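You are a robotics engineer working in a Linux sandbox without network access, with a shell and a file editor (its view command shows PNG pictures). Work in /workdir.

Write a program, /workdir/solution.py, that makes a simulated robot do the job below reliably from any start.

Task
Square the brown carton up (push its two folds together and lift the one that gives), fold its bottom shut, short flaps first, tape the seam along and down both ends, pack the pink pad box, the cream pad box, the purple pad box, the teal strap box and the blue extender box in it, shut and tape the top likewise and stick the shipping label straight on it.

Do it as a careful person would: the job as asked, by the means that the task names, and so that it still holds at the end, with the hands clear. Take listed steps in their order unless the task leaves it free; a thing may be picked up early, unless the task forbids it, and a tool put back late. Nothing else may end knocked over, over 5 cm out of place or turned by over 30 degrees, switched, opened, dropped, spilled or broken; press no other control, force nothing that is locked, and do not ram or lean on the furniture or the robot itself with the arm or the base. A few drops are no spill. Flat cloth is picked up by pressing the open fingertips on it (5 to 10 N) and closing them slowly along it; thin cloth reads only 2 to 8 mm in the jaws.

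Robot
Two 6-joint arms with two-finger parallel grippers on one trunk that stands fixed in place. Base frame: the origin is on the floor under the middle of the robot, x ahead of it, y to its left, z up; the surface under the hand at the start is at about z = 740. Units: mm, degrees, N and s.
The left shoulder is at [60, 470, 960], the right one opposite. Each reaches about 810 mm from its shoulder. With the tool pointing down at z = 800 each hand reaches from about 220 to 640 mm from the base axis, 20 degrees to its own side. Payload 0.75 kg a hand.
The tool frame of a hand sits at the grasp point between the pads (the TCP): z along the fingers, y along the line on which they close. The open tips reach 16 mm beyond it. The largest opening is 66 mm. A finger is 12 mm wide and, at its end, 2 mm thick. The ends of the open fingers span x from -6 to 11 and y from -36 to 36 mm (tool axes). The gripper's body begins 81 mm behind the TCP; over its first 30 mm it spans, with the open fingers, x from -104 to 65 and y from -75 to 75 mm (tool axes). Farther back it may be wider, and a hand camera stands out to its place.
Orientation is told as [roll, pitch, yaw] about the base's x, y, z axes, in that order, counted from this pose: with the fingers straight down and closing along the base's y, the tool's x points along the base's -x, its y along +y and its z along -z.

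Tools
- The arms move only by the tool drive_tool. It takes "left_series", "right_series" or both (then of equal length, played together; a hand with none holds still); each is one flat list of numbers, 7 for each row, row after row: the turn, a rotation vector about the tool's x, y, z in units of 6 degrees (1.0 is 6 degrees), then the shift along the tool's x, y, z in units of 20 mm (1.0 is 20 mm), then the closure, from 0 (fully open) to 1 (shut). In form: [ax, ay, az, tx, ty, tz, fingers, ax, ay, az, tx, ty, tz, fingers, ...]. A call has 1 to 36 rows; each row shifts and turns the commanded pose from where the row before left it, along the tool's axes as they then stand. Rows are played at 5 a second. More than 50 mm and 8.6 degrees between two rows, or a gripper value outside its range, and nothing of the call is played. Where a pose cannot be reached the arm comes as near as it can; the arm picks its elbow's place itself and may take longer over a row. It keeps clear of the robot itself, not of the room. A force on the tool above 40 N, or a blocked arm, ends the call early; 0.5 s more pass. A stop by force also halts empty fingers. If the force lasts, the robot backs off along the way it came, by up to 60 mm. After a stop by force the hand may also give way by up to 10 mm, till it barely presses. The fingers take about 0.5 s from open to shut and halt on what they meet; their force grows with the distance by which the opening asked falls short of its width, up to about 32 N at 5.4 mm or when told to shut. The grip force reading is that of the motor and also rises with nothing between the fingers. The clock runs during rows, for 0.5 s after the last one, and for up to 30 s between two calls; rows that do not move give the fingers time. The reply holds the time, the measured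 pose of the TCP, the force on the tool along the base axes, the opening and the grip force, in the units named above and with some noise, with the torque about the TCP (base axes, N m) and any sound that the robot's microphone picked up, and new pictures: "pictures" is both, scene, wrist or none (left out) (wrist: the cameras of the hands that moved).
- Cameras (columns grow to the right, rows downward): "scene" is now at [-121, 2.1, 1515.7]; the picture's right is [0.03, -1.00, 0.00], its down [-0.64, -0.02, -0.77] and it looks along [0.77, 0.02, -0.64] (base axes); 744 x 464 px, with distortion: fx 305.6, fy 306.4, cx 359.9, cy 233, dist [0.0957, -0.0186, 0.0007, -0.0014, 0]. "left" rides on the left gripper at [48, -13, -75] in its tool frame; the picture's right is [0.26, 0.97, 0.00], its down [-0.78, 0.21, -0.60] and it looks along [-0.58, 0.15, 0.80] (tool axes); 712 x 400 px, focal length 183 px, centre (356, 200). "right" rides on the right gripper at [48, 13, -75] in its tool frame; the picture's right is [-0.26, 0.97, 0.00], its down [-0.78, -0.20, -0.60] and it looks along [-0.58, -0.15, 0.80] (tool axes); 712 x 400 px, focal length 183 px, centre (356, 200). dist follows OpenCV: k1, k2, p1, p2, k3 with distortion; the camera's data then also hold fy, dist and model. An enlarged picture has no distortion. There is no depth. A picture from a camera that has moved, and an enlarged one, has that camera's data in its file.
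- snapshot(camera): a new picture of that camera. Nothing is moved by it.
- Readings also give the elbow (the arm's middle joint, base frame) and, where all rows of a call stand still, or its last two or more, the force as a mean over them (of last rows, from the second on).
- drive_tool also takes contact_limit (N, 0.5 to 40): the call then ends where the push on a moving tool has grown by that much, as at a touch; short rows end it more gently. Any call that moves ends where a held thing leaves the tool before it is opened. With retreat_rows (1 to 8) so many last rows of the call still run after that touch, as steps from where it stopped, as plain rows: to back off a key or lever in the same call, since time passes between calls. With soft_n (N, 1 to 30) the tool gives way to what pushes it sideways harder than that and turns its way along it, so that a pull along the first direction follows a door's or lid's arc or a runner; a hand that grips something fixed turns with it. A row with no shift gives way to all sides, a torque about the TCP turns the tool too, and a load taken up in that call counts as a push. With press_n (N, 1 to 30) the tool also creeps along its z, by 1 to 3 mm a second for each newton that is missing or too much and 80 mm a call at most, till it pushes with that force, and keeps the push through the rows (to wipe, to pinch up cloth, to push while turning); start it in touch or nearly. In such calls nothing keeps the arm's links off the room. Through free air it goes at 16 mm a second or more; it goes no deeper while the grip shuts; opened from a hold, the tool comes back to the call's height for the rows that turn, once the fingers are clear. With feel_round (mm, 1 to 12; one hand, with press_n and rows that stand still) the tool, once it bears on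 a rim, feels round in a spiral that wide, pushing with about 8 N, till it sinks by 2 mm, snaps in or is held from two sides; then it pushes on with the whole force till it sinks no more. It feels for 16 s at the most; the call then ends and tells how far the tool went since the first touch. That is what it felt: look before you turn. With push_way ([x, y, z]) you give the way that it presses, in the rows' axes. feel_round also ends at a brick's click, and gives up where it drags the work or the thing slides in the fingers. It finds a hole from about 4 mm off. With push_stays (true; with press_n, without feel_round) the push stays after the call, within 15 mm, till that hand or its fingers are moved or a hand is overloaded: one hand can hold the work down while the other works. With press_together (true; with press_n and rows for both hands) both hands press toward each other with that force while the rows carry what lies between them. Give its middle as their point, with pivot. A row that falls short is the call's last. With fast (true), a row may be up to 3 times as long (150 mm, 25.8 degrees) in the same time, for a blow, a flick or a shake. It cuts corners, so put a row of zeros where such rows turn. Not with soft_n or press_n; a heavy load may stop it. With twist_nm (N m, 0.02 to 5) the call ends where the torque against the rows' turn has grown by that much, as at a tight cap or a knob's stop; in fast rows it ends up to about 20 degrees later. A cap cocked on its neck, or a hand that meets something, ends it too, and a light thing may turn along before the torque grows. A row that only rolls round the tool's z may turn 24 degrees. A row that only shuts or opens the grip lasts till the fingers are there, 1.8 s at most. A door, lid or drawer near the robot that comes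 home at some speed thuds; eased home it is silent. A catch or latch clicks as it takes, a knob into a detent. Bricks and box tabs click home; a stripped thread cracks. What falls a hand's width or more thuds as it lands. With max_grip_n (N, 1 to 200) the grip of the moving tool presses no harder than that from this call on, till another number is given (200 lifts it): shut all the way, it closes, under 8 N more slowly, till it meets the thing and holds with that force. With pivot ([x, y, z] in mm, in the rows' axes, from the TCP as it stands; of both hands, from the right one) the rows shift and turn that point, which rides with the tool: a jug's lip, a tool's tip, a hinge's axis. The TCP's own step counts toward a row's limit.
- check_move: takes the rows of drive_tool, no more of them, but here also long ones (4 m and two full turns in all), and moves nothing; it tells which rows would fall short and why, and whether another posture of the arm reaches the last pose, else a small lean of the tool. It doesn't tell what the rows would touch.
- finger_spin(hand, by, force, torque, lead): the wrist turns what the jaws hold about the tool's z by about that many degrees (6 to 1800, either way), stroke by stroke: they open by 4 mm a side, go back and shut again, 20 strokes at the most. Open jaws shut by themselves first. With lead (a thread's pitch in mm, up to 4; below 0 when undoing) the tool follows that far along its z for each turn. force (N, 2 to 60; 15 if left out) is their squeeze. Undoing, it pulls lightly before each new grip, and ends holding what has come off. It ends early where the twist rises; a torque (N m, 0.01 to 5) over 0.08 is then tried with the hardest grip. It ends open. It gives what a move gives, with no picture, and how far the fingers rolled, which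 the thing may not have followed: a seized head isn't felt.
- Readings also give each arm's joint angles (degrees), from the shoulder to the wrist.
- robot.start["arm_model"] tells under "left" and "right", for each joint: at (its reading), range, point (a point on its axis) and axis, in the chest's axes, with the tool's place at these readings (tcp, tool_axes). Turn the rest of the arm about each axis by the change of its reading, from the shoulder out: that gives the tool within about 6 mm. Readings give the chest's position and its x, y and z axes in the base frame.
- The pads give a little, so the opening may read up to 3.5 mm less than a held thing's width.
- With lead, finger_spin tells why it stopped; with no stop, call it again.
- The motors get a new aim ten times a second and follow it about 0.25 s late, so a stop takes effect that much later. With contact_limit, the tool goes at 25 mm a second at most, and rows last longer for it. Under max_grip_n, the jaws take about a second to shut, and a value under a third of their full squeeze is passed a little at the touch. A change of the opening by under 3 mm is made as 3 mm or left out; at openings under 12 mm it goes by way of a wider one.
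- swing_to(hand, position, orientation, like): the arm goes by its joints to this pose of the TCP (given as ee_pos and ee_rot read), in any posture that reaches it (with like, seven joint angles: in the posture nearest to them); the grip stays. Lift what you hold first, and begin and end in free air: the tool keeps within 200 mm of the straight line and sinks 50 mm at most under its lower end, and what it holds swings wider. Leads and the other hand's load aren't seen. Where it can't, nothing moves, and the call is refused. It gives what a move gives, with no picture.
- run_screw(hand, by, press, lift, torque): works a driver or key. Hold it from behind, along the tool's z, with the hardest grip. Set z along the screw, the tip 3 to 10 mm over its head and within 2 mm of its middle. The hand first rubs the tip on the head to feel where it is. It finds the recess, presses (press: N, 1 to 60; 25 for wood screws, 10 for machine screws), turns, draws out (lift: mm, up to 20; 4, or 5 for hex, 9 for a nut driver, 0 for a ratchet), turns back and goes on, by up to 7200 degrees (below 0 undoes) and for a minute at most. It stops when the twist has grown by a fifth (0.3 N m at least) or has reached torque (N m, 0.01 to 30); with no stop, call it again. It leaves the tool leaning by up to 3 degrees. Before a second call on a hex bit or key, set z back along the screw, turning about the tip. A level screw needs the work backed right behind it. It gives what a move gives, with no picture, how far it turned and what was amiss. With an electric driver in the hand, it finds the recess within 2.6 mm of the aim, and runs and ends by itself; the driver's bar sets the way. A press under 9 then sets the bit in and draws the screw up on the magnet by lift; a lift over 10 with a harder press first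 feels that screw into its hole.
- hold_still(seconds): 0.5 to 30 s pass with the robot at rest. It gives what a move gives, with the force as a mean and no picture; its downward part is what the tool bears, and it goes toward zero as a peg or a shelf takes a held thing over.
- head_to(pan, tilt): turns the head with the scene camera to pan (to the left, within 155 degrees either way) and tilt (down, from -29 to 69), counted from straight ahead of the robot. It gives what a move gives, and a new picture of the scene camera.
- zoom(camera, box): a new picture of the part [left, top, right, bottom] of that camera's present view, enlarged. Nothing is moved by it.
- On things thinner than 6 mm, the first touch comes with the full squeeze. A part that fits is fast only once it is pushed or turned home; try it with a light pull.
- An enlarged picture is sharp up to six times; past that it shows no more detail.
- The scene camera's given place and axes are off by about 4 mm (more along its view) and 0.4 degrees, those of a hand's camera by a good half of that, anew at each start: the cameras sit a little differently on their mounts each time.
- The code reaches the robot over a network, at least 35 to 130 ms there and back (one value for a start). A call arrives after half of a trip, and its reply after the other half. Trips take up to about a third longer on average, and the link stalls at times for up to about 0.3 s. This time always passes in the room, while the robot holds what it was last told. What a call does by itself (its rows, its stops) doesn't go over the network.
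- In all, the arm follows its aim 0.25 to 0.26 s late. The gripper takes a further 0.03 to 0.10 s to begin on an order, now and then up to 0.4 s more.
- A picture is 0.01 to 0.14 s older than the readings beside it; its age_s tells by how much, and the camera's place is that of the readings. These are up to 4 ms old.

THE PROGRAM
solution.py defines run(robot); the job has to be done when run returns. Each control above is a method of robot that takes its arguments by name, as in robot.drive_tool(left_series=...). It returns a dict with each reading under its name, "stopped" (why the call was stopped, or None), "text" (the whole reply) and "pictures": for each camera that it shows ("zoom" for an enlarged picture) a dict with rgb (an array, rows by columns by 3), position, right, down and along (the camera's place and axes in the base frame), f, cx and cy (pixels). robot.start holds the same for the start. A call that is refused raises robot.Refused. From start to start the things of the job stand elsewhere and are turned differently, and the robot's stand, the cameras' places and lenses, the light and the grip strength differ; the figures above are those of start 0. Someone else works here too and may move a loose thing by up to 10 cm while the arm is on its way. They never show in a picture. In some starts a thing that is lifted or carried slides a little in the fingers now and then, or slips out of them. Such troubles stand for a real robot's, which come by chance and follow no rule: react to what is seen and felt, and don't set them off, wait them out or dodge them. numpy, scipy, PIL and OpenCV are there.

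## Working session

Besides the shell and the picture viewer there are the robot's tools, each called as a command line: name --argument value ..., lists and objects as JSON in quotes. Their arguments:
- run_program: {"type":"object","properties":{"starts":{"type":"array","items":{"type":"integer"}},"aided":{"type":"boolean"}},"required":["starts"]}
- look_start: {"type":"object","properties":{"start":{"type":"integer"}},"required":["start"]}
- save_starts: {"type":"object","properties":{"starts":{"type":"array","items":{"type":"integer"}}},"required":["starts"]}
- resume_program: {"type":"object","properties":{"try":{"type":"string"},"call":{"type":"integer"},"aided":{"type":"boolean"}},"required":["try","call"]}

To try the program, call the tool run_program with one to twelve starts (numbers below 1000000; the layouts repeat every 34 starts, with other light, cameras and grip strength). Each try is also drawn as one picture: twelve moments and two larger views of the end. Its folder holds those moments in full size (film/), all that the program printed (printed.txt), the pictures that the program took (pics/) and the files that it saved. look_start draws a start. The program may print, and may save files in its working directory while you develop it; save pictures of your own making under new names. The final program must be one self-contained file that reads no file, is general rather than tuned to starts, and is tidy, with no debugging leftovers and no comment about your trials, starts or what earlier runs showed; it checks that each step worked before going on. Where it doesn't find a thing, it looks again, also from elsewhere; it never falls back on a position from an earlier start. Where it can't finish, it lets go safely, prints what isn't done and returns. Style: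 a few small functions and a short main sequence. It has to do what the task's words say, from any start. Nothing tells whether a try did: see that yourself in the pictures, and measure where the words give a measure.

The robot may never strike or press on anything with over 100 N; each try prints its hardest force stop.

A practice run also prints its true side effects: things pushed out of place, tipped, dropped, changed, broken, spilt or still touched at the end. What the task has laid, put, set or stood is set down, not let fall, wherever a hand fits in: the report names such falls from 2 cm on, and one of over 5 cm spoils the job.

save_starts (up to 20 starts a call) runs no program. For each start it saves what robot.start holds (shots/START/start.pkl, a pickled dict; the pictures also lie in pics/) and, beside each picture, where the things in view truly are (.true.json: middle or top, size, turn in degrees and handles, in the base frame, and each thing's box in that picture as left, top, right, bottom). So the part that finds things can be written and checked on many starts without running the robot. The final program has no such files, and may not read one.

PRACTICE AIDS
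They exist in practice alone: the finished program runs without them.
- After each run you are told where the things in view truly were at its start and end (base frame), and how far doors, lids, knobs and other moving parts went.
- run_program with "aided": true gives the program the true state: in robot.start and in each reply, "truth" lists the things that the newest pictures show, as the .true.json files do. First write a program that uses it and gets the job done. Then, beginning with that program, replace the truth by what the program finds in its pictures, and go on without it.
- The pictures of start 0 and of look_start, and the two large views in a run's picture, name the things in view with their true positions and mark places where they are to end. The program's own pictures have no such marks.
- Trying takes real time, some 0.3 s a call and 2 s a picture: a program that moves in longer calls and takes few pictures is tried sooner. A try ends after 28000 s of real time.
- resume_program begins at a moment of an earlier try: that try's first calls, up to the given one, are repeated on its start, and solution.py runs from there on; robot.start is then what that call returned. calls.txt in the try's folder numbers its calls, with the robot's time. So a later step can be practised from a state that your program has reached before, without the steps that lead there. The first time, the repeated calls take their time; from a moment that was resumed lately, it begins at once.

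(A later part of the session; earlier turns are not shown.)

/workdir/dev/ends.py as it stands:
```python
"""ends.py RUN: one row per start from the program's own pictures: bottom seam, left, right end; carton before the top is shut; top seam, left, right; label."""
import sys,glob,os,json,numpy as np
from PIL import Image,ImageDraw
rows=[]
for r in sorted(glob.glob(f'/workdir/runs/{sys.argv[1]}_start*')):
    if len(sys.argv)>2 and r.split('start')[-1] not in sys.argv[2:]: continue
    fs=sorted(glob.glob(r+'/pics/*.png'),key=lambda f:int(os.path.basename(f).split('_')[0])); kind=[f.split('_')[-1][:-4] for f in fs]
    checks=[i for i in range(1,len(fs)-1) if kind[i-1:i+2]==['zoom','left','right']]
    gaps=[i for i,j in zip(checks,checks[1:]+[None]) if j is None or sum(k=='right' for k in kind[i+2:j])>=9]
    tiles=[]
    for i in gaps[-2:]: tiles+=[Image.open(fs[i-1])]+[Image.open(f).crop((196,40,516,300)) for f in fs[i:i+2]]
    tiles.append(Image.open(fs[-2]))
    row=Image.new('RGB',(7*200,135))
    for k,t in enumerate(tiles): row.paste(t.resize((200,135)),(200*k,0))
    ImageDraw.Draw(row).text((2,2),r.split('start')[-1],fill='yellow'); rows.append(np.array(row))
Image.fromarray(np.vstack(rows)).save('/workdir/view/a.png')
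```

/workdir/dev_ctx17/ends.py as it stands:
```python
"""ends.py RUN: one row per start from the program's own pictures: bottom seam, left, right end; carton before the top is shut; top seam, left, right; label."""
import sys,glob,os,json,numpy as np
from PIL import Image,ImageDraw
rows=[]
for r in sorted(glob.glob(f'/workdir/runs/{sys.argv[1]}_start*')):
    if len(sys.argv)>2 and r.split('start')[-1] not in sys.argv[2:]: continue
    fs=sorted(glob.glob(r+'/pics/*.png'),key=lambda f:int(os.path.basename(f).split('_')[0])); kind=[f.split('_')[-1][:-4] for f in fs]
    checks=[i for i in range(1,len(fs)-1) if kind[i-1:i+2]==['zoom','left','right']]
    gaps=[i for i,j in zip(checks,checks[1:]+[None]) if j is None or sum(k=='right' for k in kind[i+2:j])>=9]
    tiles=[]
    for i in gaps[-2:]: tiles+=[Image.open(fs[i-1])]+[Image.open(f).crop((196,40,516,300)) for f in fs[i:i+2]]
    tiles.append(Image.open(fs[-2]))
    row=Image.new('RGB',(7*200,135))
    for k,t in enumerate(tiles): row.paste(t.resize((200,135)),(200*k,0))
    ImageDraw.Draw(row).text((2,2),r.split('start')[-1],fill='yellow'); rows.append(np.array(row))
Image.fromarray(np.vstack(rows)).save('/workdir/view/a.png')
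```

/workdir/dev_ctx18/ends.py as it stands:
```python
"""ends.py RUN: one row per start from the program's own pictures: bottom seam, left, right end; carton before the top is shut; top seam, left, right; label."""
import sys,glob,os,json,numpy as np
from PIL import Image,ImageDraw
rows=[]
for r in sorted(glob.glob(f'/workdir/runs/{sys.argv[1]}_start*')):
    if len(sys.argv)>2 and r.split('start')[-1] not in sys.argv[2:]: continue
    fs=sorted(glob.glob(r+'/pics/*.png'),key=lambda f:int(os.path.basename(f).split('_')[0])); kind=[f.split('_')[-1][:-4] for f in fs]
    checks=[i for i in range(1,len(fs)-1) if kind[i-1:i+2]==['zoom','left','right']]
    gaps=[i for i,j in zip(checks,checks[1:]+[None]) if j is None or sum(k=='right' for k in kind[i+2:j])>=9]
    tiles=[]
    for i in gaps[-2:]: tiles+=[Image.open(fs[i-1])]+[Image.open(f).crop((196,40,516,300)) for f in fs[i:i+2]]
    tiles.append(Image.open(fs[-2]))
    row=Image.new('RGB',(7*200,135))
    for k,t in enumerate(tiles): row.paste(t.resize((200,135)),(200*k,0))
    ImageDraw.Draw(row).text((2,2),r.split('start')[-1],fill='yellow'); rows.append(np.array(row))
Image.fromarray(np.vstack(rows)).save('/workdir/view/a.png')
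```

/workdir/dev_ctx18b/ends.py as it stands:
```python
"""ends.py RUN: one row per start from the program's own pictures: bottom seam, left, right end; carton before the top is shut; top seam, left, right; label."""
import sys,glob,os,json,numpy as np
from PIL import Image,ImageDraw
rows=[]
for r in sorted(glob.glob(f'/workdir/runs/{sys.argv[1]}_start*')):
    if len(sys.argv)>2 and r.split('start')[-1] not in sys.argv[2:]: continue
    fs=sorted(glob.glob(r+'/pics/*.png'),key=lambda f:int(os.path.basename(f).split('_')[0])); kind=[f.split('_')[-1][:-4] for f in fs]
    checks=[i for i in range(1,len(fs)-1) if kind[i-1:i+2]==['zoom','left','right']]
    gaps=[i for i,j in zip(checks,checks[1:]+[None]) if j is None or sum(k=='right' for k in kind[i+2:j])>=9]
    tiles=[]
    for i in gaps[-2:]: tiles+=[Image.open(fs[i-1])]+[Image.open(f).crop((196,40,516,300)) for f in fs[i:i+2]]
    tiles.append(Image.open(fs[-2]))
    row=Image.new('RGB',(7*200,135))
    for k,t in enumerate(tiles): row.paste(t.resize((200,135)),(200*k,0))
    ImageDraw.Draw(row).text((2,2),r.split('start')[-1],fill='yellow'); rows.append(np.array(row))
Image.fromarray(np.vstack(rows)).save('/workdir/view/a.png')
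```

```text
truly, at the end (base frame, mm): brown carton middle [476.0, -173.0, 792.0], turned -75.0 degrees; shipping label middle [349.0, -203.0, 845.0], turned 15.0 degrees; brown carton back top flap middle [349.0, -204.0, 843.0], turned to 90.0 degrees (shut 90.0, open 0.0); brown carton right top flap middle [414.0, -270.0, 839.0], turned to 89.9 degrees (shut 90.0, open 0.0); brown carton back wall middle [307.0, -215.0, 792.0], turned to 88.5 degrees (shut 90.0, open 0.0); brown carton right wall middle [424.0, -312.0, 792.0], turned to 91.5 degrees (shut 90.0, open 0.0); brown carton front top flap middle [434.0, -185.0, 843.0], turned to 90.2 degrees (shut 90.0, open 0.0); brown carton left top flap middle [369.0, -119.0, 839.0], turned to 89.9 degrees (shut 90.0, open 0.0); red tape gun middle [477.0, -503.0, 769.0], turned 22.0 degrees
truly, parts that move: brown carton front bottom flap turns from 90 (shut) to 0 (open) degrees: 0 at the start, 0 to 90.3 on the way, 90 at the end; brown carton back bottom flap turns from 90 (shut) to 0 (open) degrees: 0 at the start, 0 to 90.3 on the way, 90 at the end; brown carton back wall turns from 90 (shut) to 0 (open) degrees: 178 at the start, 45.2 to 178 on the way, 88.5 at the end; brown carton left bottom flap turns from 90 (shut) to 0 (open) degrees: 0 at the start, 0 to 93.1 on the way, 89.7 at the end; brown carton left wall turns from 90 (shut) to 0 (open) degrees: 2 at the start, 2 to 134.8 on the way, 91.5 at the end; brown carton front top flap turns from 90 (shut) to 0 (open) degrees: 0 at the start, -0.1 to 90.3 on the way, 90.2 at the end; brown carton left top flap turns from 90 (shut) to 0 (open) degrees: 0 at the start, -1.5 to 95.3 on the way, 89.9 at the end; brown carton back top flap turns from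 90 (shut) to 0 (open) degrees: 0 at the start, -0.7 to 90.3 on the way, 90 at the end

start 176: the program ran to its end; ended at 1231 s after 871 calls; force stops 0; side effects: none; picture: runs/117_start176/film.png
truly, at the start (base frame, mm): pink pad box middle [493.0, 284.0, 767.0], turned 3.0 degrees; brown carton inside top [375.0, -65.0, 828.0], turned -90.0 degrees; cream pad box middle [348.0, 282.0, 767.0], turned -3.0 degrees; purple pad box middle [538.0, 198.0, 767.0], turned 0.0 degrees; teal strap box middle [415.0, 197.0, 764.0], turned 3.0 degrees; blue extender box middle [303.0, 196.0, 764.0], turned -4.0 degrees; shipping label middle [654.0, -275.0, 815.0], turned -90.0 degrees; brown carton front bottom flap middle [326.0, -65.0, 742.0], turned to 0.0 degrees (shut 90.0, open 0.0); brown carton left bottom flap middle [330.0, -30.0, 749.0], turned to 0.0 degrees (shut 90.0, open 0.0); brown carton back bottom flap middle [326.0, -235.0, 752.0], turned to 0.0 degrees (shut 90.0, open 0.0); brown carton left wall middle [420.0, -30.0, 749.0], turned to 2.0 degrees (shut 90.0, open 0.0); brown carton back wall middle [420.0, -235.0, 752.0], turned to 178.0 degrees (shut 90.0, open 0.0); brown carton left top flap middle [510.0, -30.0, 749.0], turned to 0.0 degrees (shut 90.0, open 0.0); brown carton front top flap middle [514.0, -65.0, 742.0], turned to 0.0 degrees (shut 90.0, open 0.0); brown carton back top flap middle [514.0, -235.0, 752.0], turned to 0.0 degrees (shut 90.0, open 0.0); goods board middle [423.0, 240.0, 744.0], turned -90.0 degrees
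truly, at the end (base frame, mm): brown carton middle [473.0, -189.0, 792.0], turned -75.0 degrees; shipping label middle [346.0, -217.0, 845.0], turned 14.0 degrees; brown carton back top flap middle [345.0, -216.0, 843.0], turned to 90.0 degrees (shut 90.0, open 0.0); brown carton right top flap middle [410.0, -284.0, 839.0], turned to 89.9 degrees (shut 90.0, open 0.0); brown carton back wall middle [304.0, -227.0, 792.0], turned to 88.1 degrees (shut 90.0, open 0.0); brown carton right wall middle [419.0, -326.0, 792.0], turned to 91.9 degrees (shut 90.0, open 0.0); brown carton front top flap middle [431.0, -200.0, 843.0], turned to 90.2 degrees (shut 90.0, open 0.0); brown carton left top flap middle [367.0, -132.0, 839.0], turned to 89.9 degrees (shut 90.0, open 0.0); red tape gun middle [444.0, -453.0, 769.0], turned 9.0 degrees; goods board middle [423.0, 240.0, 744.0], turned -90.0 degrees
truly, parts that move: brown carton front bottom flap turns from 90 (shut) to 0 (open) degrees: 0 at the start, 0 to 90.3 on the way, 90 at the end; brown carton left bottom flap turns from 90 (shut) to 0 (open) degrees: 0 at the start, 0 to 97 on the way, 89.7 at the end; brown carton back bottom flap turns from 90 (shut) to 0 (open) degrees: 0 at the start, 0 to 90.3 on the way, 90 at the end; brown carton left wall turns from 90 (shut) to 0 (open) degrees: 2 at the start, 2 to 135 on the way, 91.9 at the end; brown carton back wall turns from 90 (shut) to 0 (open) degrees: 178 at the start, 45 to 178 on the way, 88.1 at the end; brown carton left top flap turns from 90 (shut) to 0 (open) degrees: 0 at the start, -0.6 to 97 on the way, 89.9 at the end; brown carton front top flap turns from 90 (shut) to 0 (open) degrees: 0 at the start, -0.4 to 90.3 on the way, 90.2 at the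 end; brown carton back top flap turns from 90 (shut) to 0 (open) degrees: 0 at the start, 0 to 90.3 on the way, 90 at the end

start 177: the program ran to its end; ended at 1628 s after 1108 calls; force stops 0; side effects: none; picture: runs/117_start177/film.png
truly, at the start (base frame, mm): pink pad box middle [538.0, 214.0, 767.0], turned 22.0 degrees; brown carton inside top [375.0, -155.0, 828.0], turned -81.0 degrees; cream pad box middle [402.0, 165.0, 767.0], turned 17.0 degrees; purple pad box middle [610.0, 148.0, 767.0], turned 20.0 degrees; teal strap box middle [494.0, 107.0, 764.0], turned 23.0 degrees; blue extender box middle [389.0, 69.0, 764.0], turned 16.0 degrees; shipping label middle [661.0, -323.0, 815.0], turned -85.0 degrees; brown carton back wall middle [445.0, -316.0, 752.0], turned to 178.0 degrees (shut 90.0, open 0.0); brown carton back bottom flap middle [352.0, -331.0, 752.0], turned to 0.0 degrees (shut 90.0, open 0.0); brown carton left wall middle [413.0, -114.0, 749.0], turned to 2.0 degrees (shut 90.0, open 0.0); brown carton front bottom flap middle [326.0, -163.0, 742.0], turned to 0.0 degrees (shut 90.0, open 0.0); brown carton back top flap middle [538.0, -302.0, 752.0], turned to 0.0 degrees (shut 90.0, open 0.0); brown carton left bottom flap middle [325.0, -127.0, 749.0], turned to 0.0 degrees (shut 90.0, open 0.0); brown carton front top flap middle [511.0, -134.0, 742.0], turned to 0.0 degrees (shut 90.0, open 0.0); brown carton left top flap middle [502.0, -100.0, 749.0], turned to 0.0 degrees (shut 90.0, open 0.0); label feeder middle [687.0, -321.0, 777.0], turned -85.0 degrees
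truly, at the end (base frame, mm): brown carton middle [432.0, -225.0, 792.0], turned -74.0 degrees; shipping label middle [307.0, -256.0, 845.0], turned 15.0 degrees; brown carton back top flap middle [305.0, -255.0, 843.0], turned to 90.0 degrees (shut 90.0, open 0.0); brown carton right top flap middle [371.0, -321.0, 839.0], turned to 89.9 degrees (shut 90.0, open 0.0); brown carton back wall middle [264.0, -266.0, 792.0], turned to 88.2 degrees (shut 90.0, open 0.0); brown carton front top flap middle [391.0, -237.0, 843.0], turned to 90.1 degrees (shut 90.0, open 0.0); brown carton right wall middle [381.0, -363.0, 792.0], turned to 91.8 degrees (shut 90.0, open 0.0); brown carton left top flap middle [326.0, -170.0, 839.0], turned to 89.9 degrees (shut 90.0, open 0.0); brown carton left wall middle [315.0, -128.0, 792.0], turned to 91.8 degrees (shut 90.0, open 0.0); red tape gun middle [444.0, -550.0, 769.0], turned -3.0 degrees
truly, parts that move: brown carton back wall turns from 90 (shut) to 0 (open) degrees: 178 at the start, 45 to 178 on the way, 88.2 at the end; brown carton back bottom flap turns from 90 (shut) to 0 (open) degrees: 0 at the start, 0 to 90.3 on the way, 90 at the end; brown carton left wall turns from 90 (shut) to 0 (open) degrees: 2 at the start, 2 to 135 on the way, 91.8 at the end; brown carton front bottom flap turns from 90 (shut) to 0 (open) degrees: 0 at the start, 0 to 90.3 on the way, 90 at the end; brown carton back top flap turns from 90 (shut) to 0 (open) degrees: 0 at the start, -1.1 to 90.3 on the way, 90 at the end; brown carton left bottom flap turns from 90 (shut) to 0 (open) degrees: 0 at the start, 0 to 97.3 on the way, 89.7 at the end; brown carton front top flap turns from 90 (shut) to 0 (open) degrees: 0 at the start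, 0 to 90.3 on the way, 90.1 at the end; brown carton left top flap turns from 90 (shut) to 0 (open) degrees: 0 at the start, -1.7 to 98.7 on the way, 89.9 at the end
tape_seam: a move was cut short: stopped in row 5 (right hand): the held thing left the tool; the commanded pose is now the measured one
close: the tape does not stick all along

start 178: the program ran to its end; ended at 1362 s after 917 calls; force stops 2, the hardest at 40 N; side effects: none; picture: runs/117_start178/film.png
truly, at the start (base frame, mm): brown carton middle [482.0, 20.0, 742.0], turned -109.0 degrees; pink pad box middle [608.0, 380.0, 767.0], turned 1.0 degrees; brown carton inside top [440.0, 35.0, 828.0], turned -109.0 degrees; cream pad box middle [463.0, 382.0, 767.0], turned -4.0 degrees; purple pad box middle [652.0, 293.0, 767.0], turned -1.0 degrees; teal strap box middle [529.0, 295.0, 764.0], turned 2.0 degrees; blue extender box middle [417.0, 296.0, 764.0], turned -5.0 degrees; shipping label middle [662.0, -172.0, 815.0], turned -84.0 degrees; goods board middle [538.0, 338.0, 744.0], turned -91.0 degrees; brown carton back bottom flap middle [338.0, -109.0, 752.0], turned to 0.0 degrees (shut 90.0, open 0.0); brown carton front bottom flap middle [394.0, 51.0, 742.0], turned to 0.0 degrees (shut 90.0, open 0.0); brown carton left bottom flap middle [409.0, 83.0, 749.0], turned to 0.0 degrees (shut 90.0, open 0.0); brown carton back wall middle [426.0, -140.0, 752.0], turned to 178.0 degrees (shut 90.0, open 0.0); brown carton left wall middle [494.0, 54.0, 749.0], turned to 2.0 degrees (shut 90.0, open 0.0); pink sleep shorts middle [689.0, 560.0, 772.0], its own corners (two of the hem, then the upper outer ends) [[729.0, 609.0, 741.0], [619.0, 589.0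, 741.0], [602.0, 612.0, 765.0], [732.0, 652.0, 745.0]], the middle of its top edge [604.0, 569.0, 785.0], 19% lying open; brown carton back top flap middle [515.0, -171.0, 752.0], turned to 0.0 degrees (shut 90.0, open 0.0)
truly, at the end (base frame, mm): brown carton middle [484.0, -191.0, 792.0], turned -73.0 degrees; shipping label middle [359.0, -227.0, 845.0], turned 17.0 degrees; brown carton back top flap middle [357.0, -224.0, 843.0], turned to 90.0 degrees (shut 90.0, open 0.0); brown carton right top flap middle [425.0, -289.0, 839.0], turned to 89.9 degrees (shut 90.0, open 0.0); brown carton back wall middle [316.0, -237.0, 792.0], turned to 88.0 degrees (shut 90.0, open 0.0); brown carton right wall middle [436.0, -331.0, 792.0], turned to 92.0 degrees (shut 90.0, open 0.0); brown carton front top flap middle [442.0, -204.0, 843.0], turned to 90.1 degrees (shut 90.0, open 0.0); brown carton left top flap middle [375.0, -140.0, 839.0], turned to 89.9 degrees (shut 90.0, open 0.0)
truly, parts that move: brown carton back bottom flap turns from 90 (shut) to 0 (open) degrees: 0 at the start, 0 to 90.3 on the way, 90 at the end; brown carton front bottom flap turns from 90 (shut) to 0 (open) degrees: 0 at the start, 0 to 90.3 on the way, 90 at the end; brown carton left bottom flap turns from 90 (shut) to 0 (open) degrees: 0 at the start, 0 to 96.5 on the way, 89.7 at the end; brown carton back wall turns from 90 (shut) to 0 (open) degrees: 178 at the start, 45 to 178 on the way, 88 at the end; brown carton left wall turns from 90 (shut) to 0 (open) degrees: 2 at the start, 2 to 135 on the way, 92 at the end; brown carton back top flap turns from 90 (shut) to 0 (open) degrees: 0 at the start, -7.4 to 90.3 on the way, 90 at the end; brown carton right bottom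 flap turns from 90 (shut) to 0 (open) degrees: -0 at the start, -0 to 102.2 on the way, 89.7 at the end; brown carton left top flap turns from 90 (shut) to 0 (open) degrees: 0 at the start, -2.7 to 92.7 on the way, 89.9 at the end
square_up: the carton does not stay square

start 179: the program ran to its end; ended at 1297 s after 943 calls; force stops 0; side effects: none; picture: runs/117_start179/film.png
truly, at the start (base frame, mm): brown carton middle [456.0, 27.0, 742.0], turned -94.0 degrees; pink pad box middle [565.0, 323.0, 767.0], turned 2.0 degrees; brown carton inside top [412.0, 30.0, 828.0], turned -94.0 degrees; cream pad box middle [420.0, 323.0, 767.0], turned -3.0 degrees; purple pad box middle [610.0, 237.0, 767.0], turned 0.0 degrees; teal strap box middle [487.0, 237.0, 764.0], turned 3.0 degrees; blue extender box middle [375.0, 237.0, 764.0], turned -4.0 degrees; shipping label middle [685.0, -223.0, 815.0], turned -94.0 degrees; goods board middle [495.0, 280.0, 744.0], turned -90.0 degrees; brown carton back bottom flap middle [351.0, -136.0, 752.0], turned to 0.0 degrees (shut 90.0, open 0.0); brown carton front bottom flap middle [363.0, 33.0, 742.0], turned to 0.0 degrees (shut 90.0, open 0.0); brown carton left bottom flap middle [369.0, 68.0, 749.0], turned to 0.0 degrees (shut 90.0, open 0.0); brown carton back wall middle [445.0, -143.0, 752.0], turned to 178.0 degrees (shut 90.0, open 0.0); brown carton left wall middle [459.0, 62.0, 749.0], turned to 2.0 degrees (shut 90.0, open 0.0); brown carton back top flap middle [538.0, -149.0, 752.0], turned to 0.0 degrees (shut 90.0, open 0.0); brown carton front top flap middle [550.0, 20.0, 742.0], turned to 0.0 degrees (shut 90.0, open 0.0)
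truly, at the end (base frame, mm): brown carton middle [481.0, -182.0, 792.0], turned -75.0 degrees; shipping label middle [353.0, -210.0, 845.0], turned 14.0 degrees; brown carton back top flap middle [353.0, -210.0, 843.0], turned to 89.9 degrees (shut 90.0, open 0.0); brown carton right top flap middle [418.0, -277.0, 839.0], turned to 89.9 degrees (shut 90.0, open 0.0); brown carton back wall middle [311.0, -221.0, 792.0], turned to 88.1 degrees (shut 90.0, open 0.0); brown carton right wall middle [427.0, -319.0, 792.0], turned to 91.9 degrees (shut 90.0, open 0.0); brown carton front top flap middle [439.0, -193.0, 843.0], turned to 90.1 degrees (shut 90.0, open 0.0); brown carton left top flap middle [375.0, -126.0, 839.0], turned to 89.9 degrees (shut 90.0, open 0.0)
truly, parts that move: brown carton back bottom flap turns from 90 (shut) to 0 (open) degrees: 0 at the start, 0 to 90.3 on the way, 90 at the end; brown carton front bottom flap turns from 90 (shut) to 0 (open) degrees: 0 at the start, 0 to 90.3 on the way, 90 at the end; brown carton left bottom flap turns from 90 (shut) to 0 (open) degrees: 0 at the start, 0 to 101.1 on the way, 89.7 at the end; brown carton back wall turns from 90 (shut) to 0 (open) degrees: 178 at the start, 45 to 178 on the way, 88.1 at the end; brown carton left wall turns from 90 (shut) to 0 (open) degrees: 2 at the start, 2 to 135 on the way, 91.9 at the end; brown carton back top flap turns from 90 (shut) to 0 (open) degrees: 0 at the start, -0.1 to 90.3 on the way, 89.9 at the end; brown carton front top flap turns from 90 (shut) to 0 (open) degrees: 0 at the start, 0 to 90.3 on the way, 90.1 at the end; brown carton right bottom flap turns from 90 (shut) to 0 (open) degrees: -0 at the start, -0 to 101.3 on the way, 89.7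 at the end
square_up: the carton has not opened
pack: the pink is not seen in its place

start 180: the program ran to its end; ended at 1243 s after 900 calls; force stops 0; side effects: none; picture: runs/117_start180/film.png
truly, at the start (base frame, mm): pink pad box middle [565.0, 173.0, 767.0], turned 2.0 degrees; brown carton inside top [425.0, -165.0, 828.0], turned -90.0 degrees; cream pad box middle [420.0, 173.0, 767.0], turned -3.0 degrees; purple pad box middle [610.0, 87.0, 767.0], turned 0.0 degrees; teal strap box middle [487.0, 87.0, 764.0], turned 3.0 degrees; blue extender box middle [375.0, 87.0, 764.0], turned -4.0 degrees; shipping label middle [704.0, -375.0, 815.0], turned -90.0 degrees; brown carton front bottom flap middle [376.0, -165.0, 742.0], turned to 0.0 degrees (shut 90.0, open 0.0); brown carton left bottom flap middle [380.0, -130.0, 749.0], turned to 0.0 degrees (shut 90.0, open 0.0); brown carton back bottom flap middle [376.0, -335.0, 752.0], turned to 0.0 degrees (shut 90.0, open 0.0); brown carton left wall middle [470.0, -130.0, 749.0], turned to 2.0 degrees (shut 90.0, open 0.0); brown carton back wall middle [470.0, -335.0, 752.0], turned to 178.0 degrees (shut 90.0, open 0.0); brown carton left top flap middle [560.0, -130.0, 749.0], turned to 0.0 degrees (shut 90.0, open 0.0); brown carton front top flap middle [564.0, -165.0, 742.0], turned to 0.0 degrees (shut 90.0, open 0.0); brown carton back top flap middle [564.0, -335.0, 752.0], turned to 0.0 degrees (shut 90.0, open 0.0); goods board middle [495.0, 130.0, 744.0], turned -90.0 degrees
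truly, at the end (base frame, mm): brown carton middle [470.0, -209.0, 792.0], turned -78.0 degrees; shipping label middle [342.0, -230.0, 845.0], turned 11.0 degrees; brown carton back top flap middle [341.0, -231.0, 843.0], turned to 90.0 degrees (shut 90.0, open 0.0); brown carton right top flap middle [401.0, -301.0, 839.0], turned to 89.8 degrees (shut 90.0, open 0.0); brown carton back wall middle [299.0, -240.0, 792.0], turned to 88.6 degrees (shut 90.0, open 0.0); brown carton right wall middle [409.0, -344.0, 792.0], turned to 91.4 degrees (shut 90.0, open 0.0); brown carton front top flap middle [428.0, -218.0, 843.0], turned to 90.1 degrees (shut 90.0, open 0.0); brown carton left top flap middle [368.0, -148.0, 839.0], turned to 89.8 degrees (shut 90.0, open 0.0); brown carton left wall middle [360.0, -105.0, 792.0], turned to 91.4 degrees (shut 90.0, open 0.0)
truly, parts that move: brown carton front bottom flap turns from 90 (shut) to 0 (open) degrees: 0 at the start, 0 to 90.3 on the way, 90 at the end; brown carton left bottom flap turns from 90 (shut) to 0 (open) degrees: 0 at the start, 0 to 94 on the way, 89.7 at the end; brown carton back bottom flap turns from 90 (shut) to 0 (open) degrees: 0 at the start, 0 to 90.3 on the way, 90 at the end; brown carton left wall turns from 90 (shut) to 0 (open) degrees: 2 at the start, 2 to 135 on the way, 91.4 at the end; brown carton back wall turns from 90 (shut) to 0 (open) degrees: 178 at the start, 45 to 178 on the way, 88.6 at the end; brown carton left top flap turns from 90 (shut) to 0 (open) degrees: 0 at the start, -0.7 to 94.8 on the way, 89.8 at the end; brown carton front top flap turns from 90 (shut) to 0 (open) degrees: 0 at the start, -1.1 to 90.3 on the way, 90.1 at the end; brown carton back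 top flap turns from 90 (shut) to 0 (open) degrees: 0 at the start, 0 to 90.3 on the way, 90 at the end
pack: the pink is not seen in its place

start 181: the program ran to its end; ended at 1240 s after 874 calls; force stops 0; side effects: none; picture: runs/117_start181/film.png
truly, at the start (base frame, mm): brown carton middle [483.0, 12.0, 742.0], turned -86.0 degrees; pink pad box middle [565.0, 323.0, 767.0], turned 2.0 degrees; brown carton inside top [439.0, 9.0, 828.0], turned -86.0 degrees; cream pad box middle [420.0, 323.0, 767.0], turned -3.0 degrees; purple pad box middle [610.0, 237.0, 767.0], turned 0.0 degrees; teal strap box middle [487.0, 237.0, 764.0], turned 3.0 degrees; blue extender box middle [375.0, 237.0, 764.0], turned -4.0 degrees; shipping label middle [680.0, -203.0, 815.0], turned -104.0 degrees; brown carton back bottom flap middle [400.0, -164.0, 752.0], turned to 0.0 degrees (shut 90.0, open 0.0); brown carton front bottom flap middle [389.0, 6.0, 742.0], turned to 0.0 degrees (shut 90.0, open 0.0); brown carton left bottom flap middle [391.0, 41.0, 749.0], turned to 0.0 degrees (shut 90.0, open 0.0); brown carton back wall middle [494.0, -158.0, 752.0], turned to 178.0 degrees (shut 90.0, open 0.0); brown carton left wall middle [481.0, 47.0, 749.0], turned to 2.0 degrees (shut 90.0, open 0.0); goods board middle [495.0, 280.0, 744.0], turned -90.0 degrees; brown carton back top flap middle [587.0, -152.0, 752.0], turned to 0.0 degrees (shut 90.0, open 0.0); brown carton front top flap middle [577.0, 18.0, 742.0], turned to 0.0 degrees (shut 90.0, open 0.0)
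truly, at the end (base frame, mm): brown carton middle [469.0, -180.0, 792.0], turned -74.0 degrees; shipping label middle [343.0, -212.0, 845.0], turned 15.0 degrees; brown carton back top flap middle [342.0, -209.0, 843.0], turned to 89.9 degrees (shut 90.0, open 0.0); brown carton right top flap middle [407.0, -276.0, 839.0], turned to 89.8 degrees (shut 90.0, open 0.0); brown carton back wall middle [300.0, -221.0, 792.0], turned to 88.1 degrees (shut 90.0, open 0.0); brown carton right wall middle [417.0, -318.0, 792.0], turned to 91.9 degrees (shut 90.0, open 0.0); brown carton front top flap middle [427.0, -191.0, 843.0], turned to 90.1 degrees (shut 90.0, open 0.0); brown carton left top flap middle [362.0, -125.0, 839.0], turned to 89.8 degrees (shut 90.0, open 0.0)
truly, parts that move: brown carton back bottom flap turns from 90 (shut) to 0 (open) degrees: 0 at the start, 0 to 90.3 on the way, 90 at the end; brown carton front bottom flap turns from 90 (shut) to 0 (open) degrees: 0 at the start, 0 to 90.3 on the way, 90 at the end; brown carton left bottom flap turns from 90 (shut) to 0 (open) degrees: 0 at the start, 0 to 94.1 on the way, 89.7 at the end; brown carton back wall turns from 90 (shut) to 0 (open) degrees: 178 at the start, 45 to 178 on the way, 88.1 at the end; brown carton left wall turns from 90 (shut) to 0 (open) degrees: 2 at the start, 2 to 135 on the way, 91.9 at the end; brown carton back top flap turns from 90 (shut) to 0 (open) degrees: 0 at the start, 0 to 90.3 on the way, 89.9 at the end; brown carton front top flap turns from 90 (shut) to 0 (open) degrees: 0 at the start, -0.4 to 90.3 on the way, 90.1 at the end; brown carton left top flap turns from 90 (shut) to 0 (open) degrees: 0 at the start, -2.3 to 97.9 on the way, 89.8 at the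 end

start 182: the program ran to its end; ended at 1170 s after 852 calls; force stops 0; side effects: none; picture: runs/117_start182/film.png
truly, at the start (base frame, mm): pink pad box middle [537.0, 268.0, 767.0], turned 22.0 degrees; brown carton inside top [365.0, -80.0, 828.0], turned -81.0 degrees; cream pad box middle [401.0, 219.0, 767.0], turned 17.0 degrees; purple pad box middle [609.0, 202.0, 767.0], turned 20.0 degrees; teal strap box middle [493.0, 161.0, 764.0], turned 23.0 degrees; blue extender box middle [388.0, 123.0, 764.0], turned 16.0 degrees; shipping label middle [685.0, -276.0, 815.0], turned -90.0 degrees; brown carton left bottom flap middle [315.0, -52.0, 749.0], turned to 0.0 degrees (shut 90.0, open 0.0); brown carton front bottom flap middle [316.0, -88.0, 742.0], turned to 0.0 degrees (shut 90.0, open 0.0); brown carton left wall middle [404.0, -39.0, 749.0], turned to 2.0 degrees (shut 90.0, open 0.0); brown carton back bottom flap middle [342.0, -256.0, 752.0], turned to 0.0 degrees (shut 90.0, open 0.0); brown carton left top flap middle [492.0, -25.0, 749.0], turned to 0.0 degrees (shut 90.0, open 0.0); brown carton back wall middle [435.0, -241.0, 752.0], turned to 178.0 degrees (shut 90.0, open 0.0); brown carton front top flap middle [502.0, -59.0, 742.0], turned to 0.0 degrees (shut 90.0, open 0.0); goods board middle [486.0, 204.0, 744.0], turned -70.0 degrees; brown carton back top flap middle [528.0, -227.0, 752.0], turned to 0.0 degrees (shut 90.0, open 0.0)
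truly, at the end (base frame, mm): brown carton middle [483.0, -188.0, 792.0], turned -74.0 degrees; shipping label middle [356.0, -219.0, 845.0], turned 15.0 degrees; brown carton back top flap middle [356.0, -219.0, 843.0], turned to 90.1 degrees (shut 90.0, open 0.0); brown carton right top flap middle [422.0, -285.0, 839.0], turned to 89.9 degrees (shut 90.0, open 0.0); brown carton back wall middle [314.0, -231.0, 792.0], turned to 88.0 degrees (shut 90.0, open 0.0); brown carton right wall middle [432.0, -327.0, 792.0], turned to 92.0 degrees (shut 90.0, open 0.0); brown carton front top flap middle [441.0, -200.0, 843.0], turned to 90.2 degrees (shut 90.0, open 0.0); brown carton left top flap middle [375.0, -135.0, 839.0], turned to 89.9 degrees (shut 90.0, open 0.0); red tape gun middle [450.0, -496.0, 769.0], turned 3.0 degrees
truly, parts that move: brown carton left bottom flap turns from 90 (shut) to 0 (open) degrees: 0 at the start, 0 to 99.1 on the way, 89.7 at the end; brown carton front bottom flap turns from 90 (shut) to 0 (open) degrees: 0 at the start, 0 to 90.3 on the way, 90 at the end; brown carton left wall turns from 90 (shut) to 0 (open) degrees: 2 at the start, 2 to 135 on the way, 92 at the end; brown carton back bottom flap turns from 90 (shut) to 0 (open) degrees: 0 at the start, 0 to 90.3 on the way, 90 at the end; brown carton left top flap turns from 90 (shut) to 0 (open) degrees: 0 at the start, -3.2 to 97.7 on the way, 89.9 at the end; brown carton back wall turns from 90 (shut) to 0 (open) degrees: 178 at the start, 45 to 178 on the way, 88 at the end; brown carton front top flap turns from 90 (shut) to 0 (open) degrees: 0 at the start, 0 to 90.3 on the way, 90.2 at the end; brown carton back top flap turns from 90 (shut) to 0 (open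) degrees: 0 at the start, -1.4 to 90.3 on the way, 90.1 at the end

start 183: the program ran to its end; ended at 1226 s after 868 calls; force stops 0; side effects: none; picture: runs/117_start183/film.png
truly, at the start (base frame, mm): pink pad box middle [513.0, 285.0, 767.0], turned 6.0 degrees; brown carton inside top [402.0, -84.0, 828.0], turned -93.0 degrees; cream pad box middle [368.0, 275.0, 767.0], turned 1.0 degrees; purple pad box middle [564.0, 202.0, 767.0], turned 4.0 degrees; teal strap box middle [441.0, 194.0, 764.0], turned 7.0 degrees; blue extender box middle [329.0, 186.0, 764.0], turned 0.0 degrees; shipping label middle [686.0, -273.0, 815.0], turned -72.0 degrees; brown carton front bottom flap middle [353.0, -81.0, 742.0], turned to 0.0 degrees (shut 90.0, open 0.0); brown carton left bottom flap middle [359.0, -46.0, 749.0], turned to 0.0 degrees (shut 90.0, open 0.0); goods board middle [446.0, 237.0, 744.0], turned -86.0 degrees; brown carton back bottom flap middle [344.0, -251.0, 752.0], turned to 0.0 degrees (shut 90.0, open 0.0); brown carton left wall middle [449.0, -51.0, 749.0], turned to 2.0 degrees (shut 90.0, open 0.0); brown carton back wall middle [437.0, -256.0, 752.0], turned to 178.0 degrees (shut 90.0, open 0.0); brown carton left top flap middle [538.0, -56.0, 749.0], turned to 0.0 degrees (shut 90.0, open 0.0); brown carton front top flap middle [540.0, -92.0, 742.0], turned to 0.0 degrees (shut 90.0, open 0.0); brown carton back top flap middle [531.0, -261.0, 752.0], turned to 0.0 degrees (shut 90.0, open 0.0)
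truly, at the end (base frame, mm): brown carton middle [487.0, -188.0, 792.0], turned -74.0 degrees; shipping label middle [361.0, -220.0, 845.0], turned 16.0 degrees; brown carton back top flap middle [361.0, -221.0, 843.0], turned to 90.0 degrees (shut 90.0, open 0.0); brown carton right top flap middle [426.0, -286.0, 839.0], turned to 89.9 degrees (shut 90.0, open 0.0); brown carton back wall middle [319.0, -233.0, 792.0], turned to 89.0 degrees (shut 90.0, open 0.0); brown carton right wall middle [437.0, -328.0, 792.0], turned to 91.0 degrees (shut 90.0, open 0.0); brown carton front top flap middle [446.0, -200.0, 843.0], turned to 90.2 degrees (shut 90.0, open 0.0); brown carton left top flap middle [381.0, -135.0, 839.0], turned to 89.9 degrees (shut 90.0, open 0.0); red tape gun middle [440.0, -465.0, 769.0], turned -8.0 degrees
truly, parts that move: brown carton front bottom flap turns from 90 (shut) to 0 (open) degrees: 0 at the start, 0 to 90.3 on the way, 90 at the end; brown carton left bottom flap turns from 90 (shut) to 0 (open) degrees: 0 at the start, 0 to 98 on the way, 89.7 at the end; brown carton back bottom flap turns from 90 (shut) to 0 (open) degrees: 0 at the start, 0 to 90.3 on the way, 90 at the end; brown carton left wall turns from 90 (shut) to 0 (open) degrees: 2 at the start, 2 to 135 on the way, 91 at the end; brown carton back wall turns from 90 (shut) to 0 (open) degrees: 178 at the start, 45 to 178 on the way, 89 at the end; brown carton left top flap turns from 90 (shut) to 0 (open) degrees: 0 at the start, -2.4 to 97.1 on the way, 89.9 at the end; brown carton front top flap turns from 90 (shut) to 0 (open) degrees: 0 at the start, 0 to 90.3 on the way, 90.2 at the end; brown carton back top flap turns from 90 (shut) to 0 (open)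 degrees: 0 at the start, -0.7 to 90.3 on the way, 90 at the end
```

```bash
cd /workdir && cmp solution.py final_v3.py && echo same && wc -l solution.py && python3 dev/ends.py 117 && ls runs | grep '^117'
```

```text
same
2010 solution.py
117_start168
117_start171
117_start174
117_start175
117_start176
117_start177
117_start178
117_start179
117_start180
117_start181
117_start182
117_start183
```

View /workdir/view/a.png

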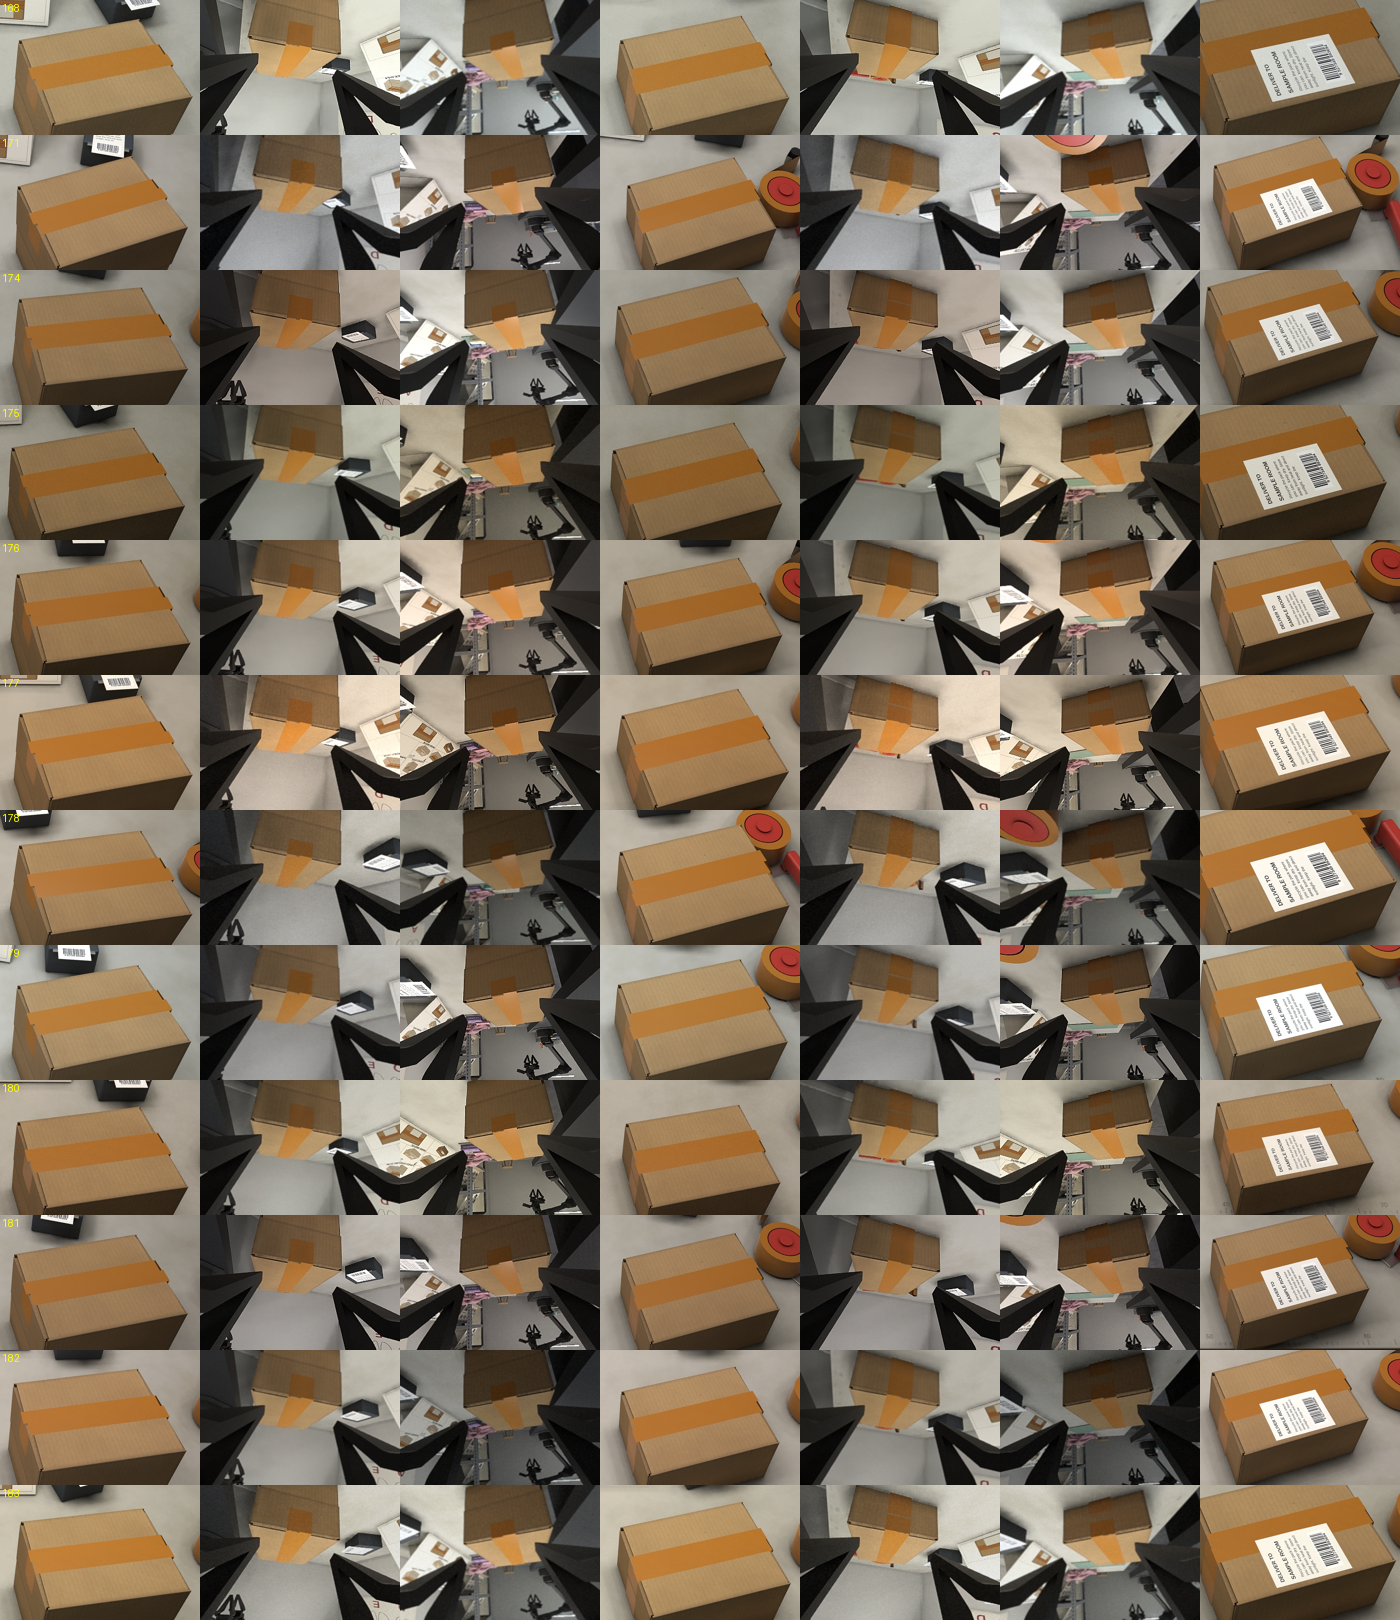

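```bash
cd /workdir && cat dev/ends.py && ls runs/117_start177 runs/117_start177/film && for s in 174 175 176 177 178 179 180 181 182 183; do echo "== $s"; tail -n 6 runs/117_start$s/printed.txt; done
```

```text
"""ends.py RUN: one row per start from the program's own pictures: bottom seam, left, right end; carton before the top is shut; top seam, left, right; label."""
import sys,glob,os,json,numpy as np
from PIL import Image,ImageDraw
rows=[]
for r in sorted(glob.glob(f'/workdir/runs/{sys.argv[1]}_start*')):
    if len(sys.argv)>2 and r.split('start')[-1] not in sys.argv[2:]: continue
    fs=sorted(glob.glob(r+'/pics/*.png'),key=lambda f:int(os.path.basename(f).split('_')[0])); kind=[f.split('_')[-1][:-4] for f in fs]
    checks=[i for i in range(1,len(fs)-1) if kind[i-1:i+2]==['zoom','left','right']]
    gaps=[i for i,j in zip(checks,checks[1:]+[None]) if j is None or sum(k=='right' for k in kind[i+2:j])>=9]
    tiles=[]
    for i in gaps[-2:]: tiles+=[Image.open(fs[i-1])]+[Image.open(f).crop((196,40,516,300)) for f in fs[i:i+2]]
    tiles.append(Image.open(fs[-2]))
    row=Image.new('RGB',(7*200,135))
    for k,t in enumerate(tiles): row.paste(t.resize((200,135)),(200*k,0))
    ImageDraw.Draw(row).text((2,2),r.split('start')[-1],fill='yellow'); rows.append(np.array(row))
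Image.fromarray(np.vstack(rows)).save('/workdir/view/a.png')
runs/117_start177:
calls.txt
film
film.png
pics
printed.txt
solution.py

runs/117_start177/film:
00_0s.png
01_42s.png
02_88s.png
03_150s.png
04_247s.png
05_385s.png
06_601s.png
07_739s.png
08_913s.png
09_1125s.png
10_1385s.png
11_1628s.png
== 174
== 175
== 176
== 177
tape_seam: a move was cut short: stopped in row 5 (right hand): the held thing left the tool; the commanded pose is now the measured one
close: the tape does not stick all along
== 178
square_up: the carton does not stay square
== 179
square_up: the carton has not opened
pack: the pink is not seen in its place
== 180
pack: the pink is not seen in its place
== 181
== 182
== 183
```

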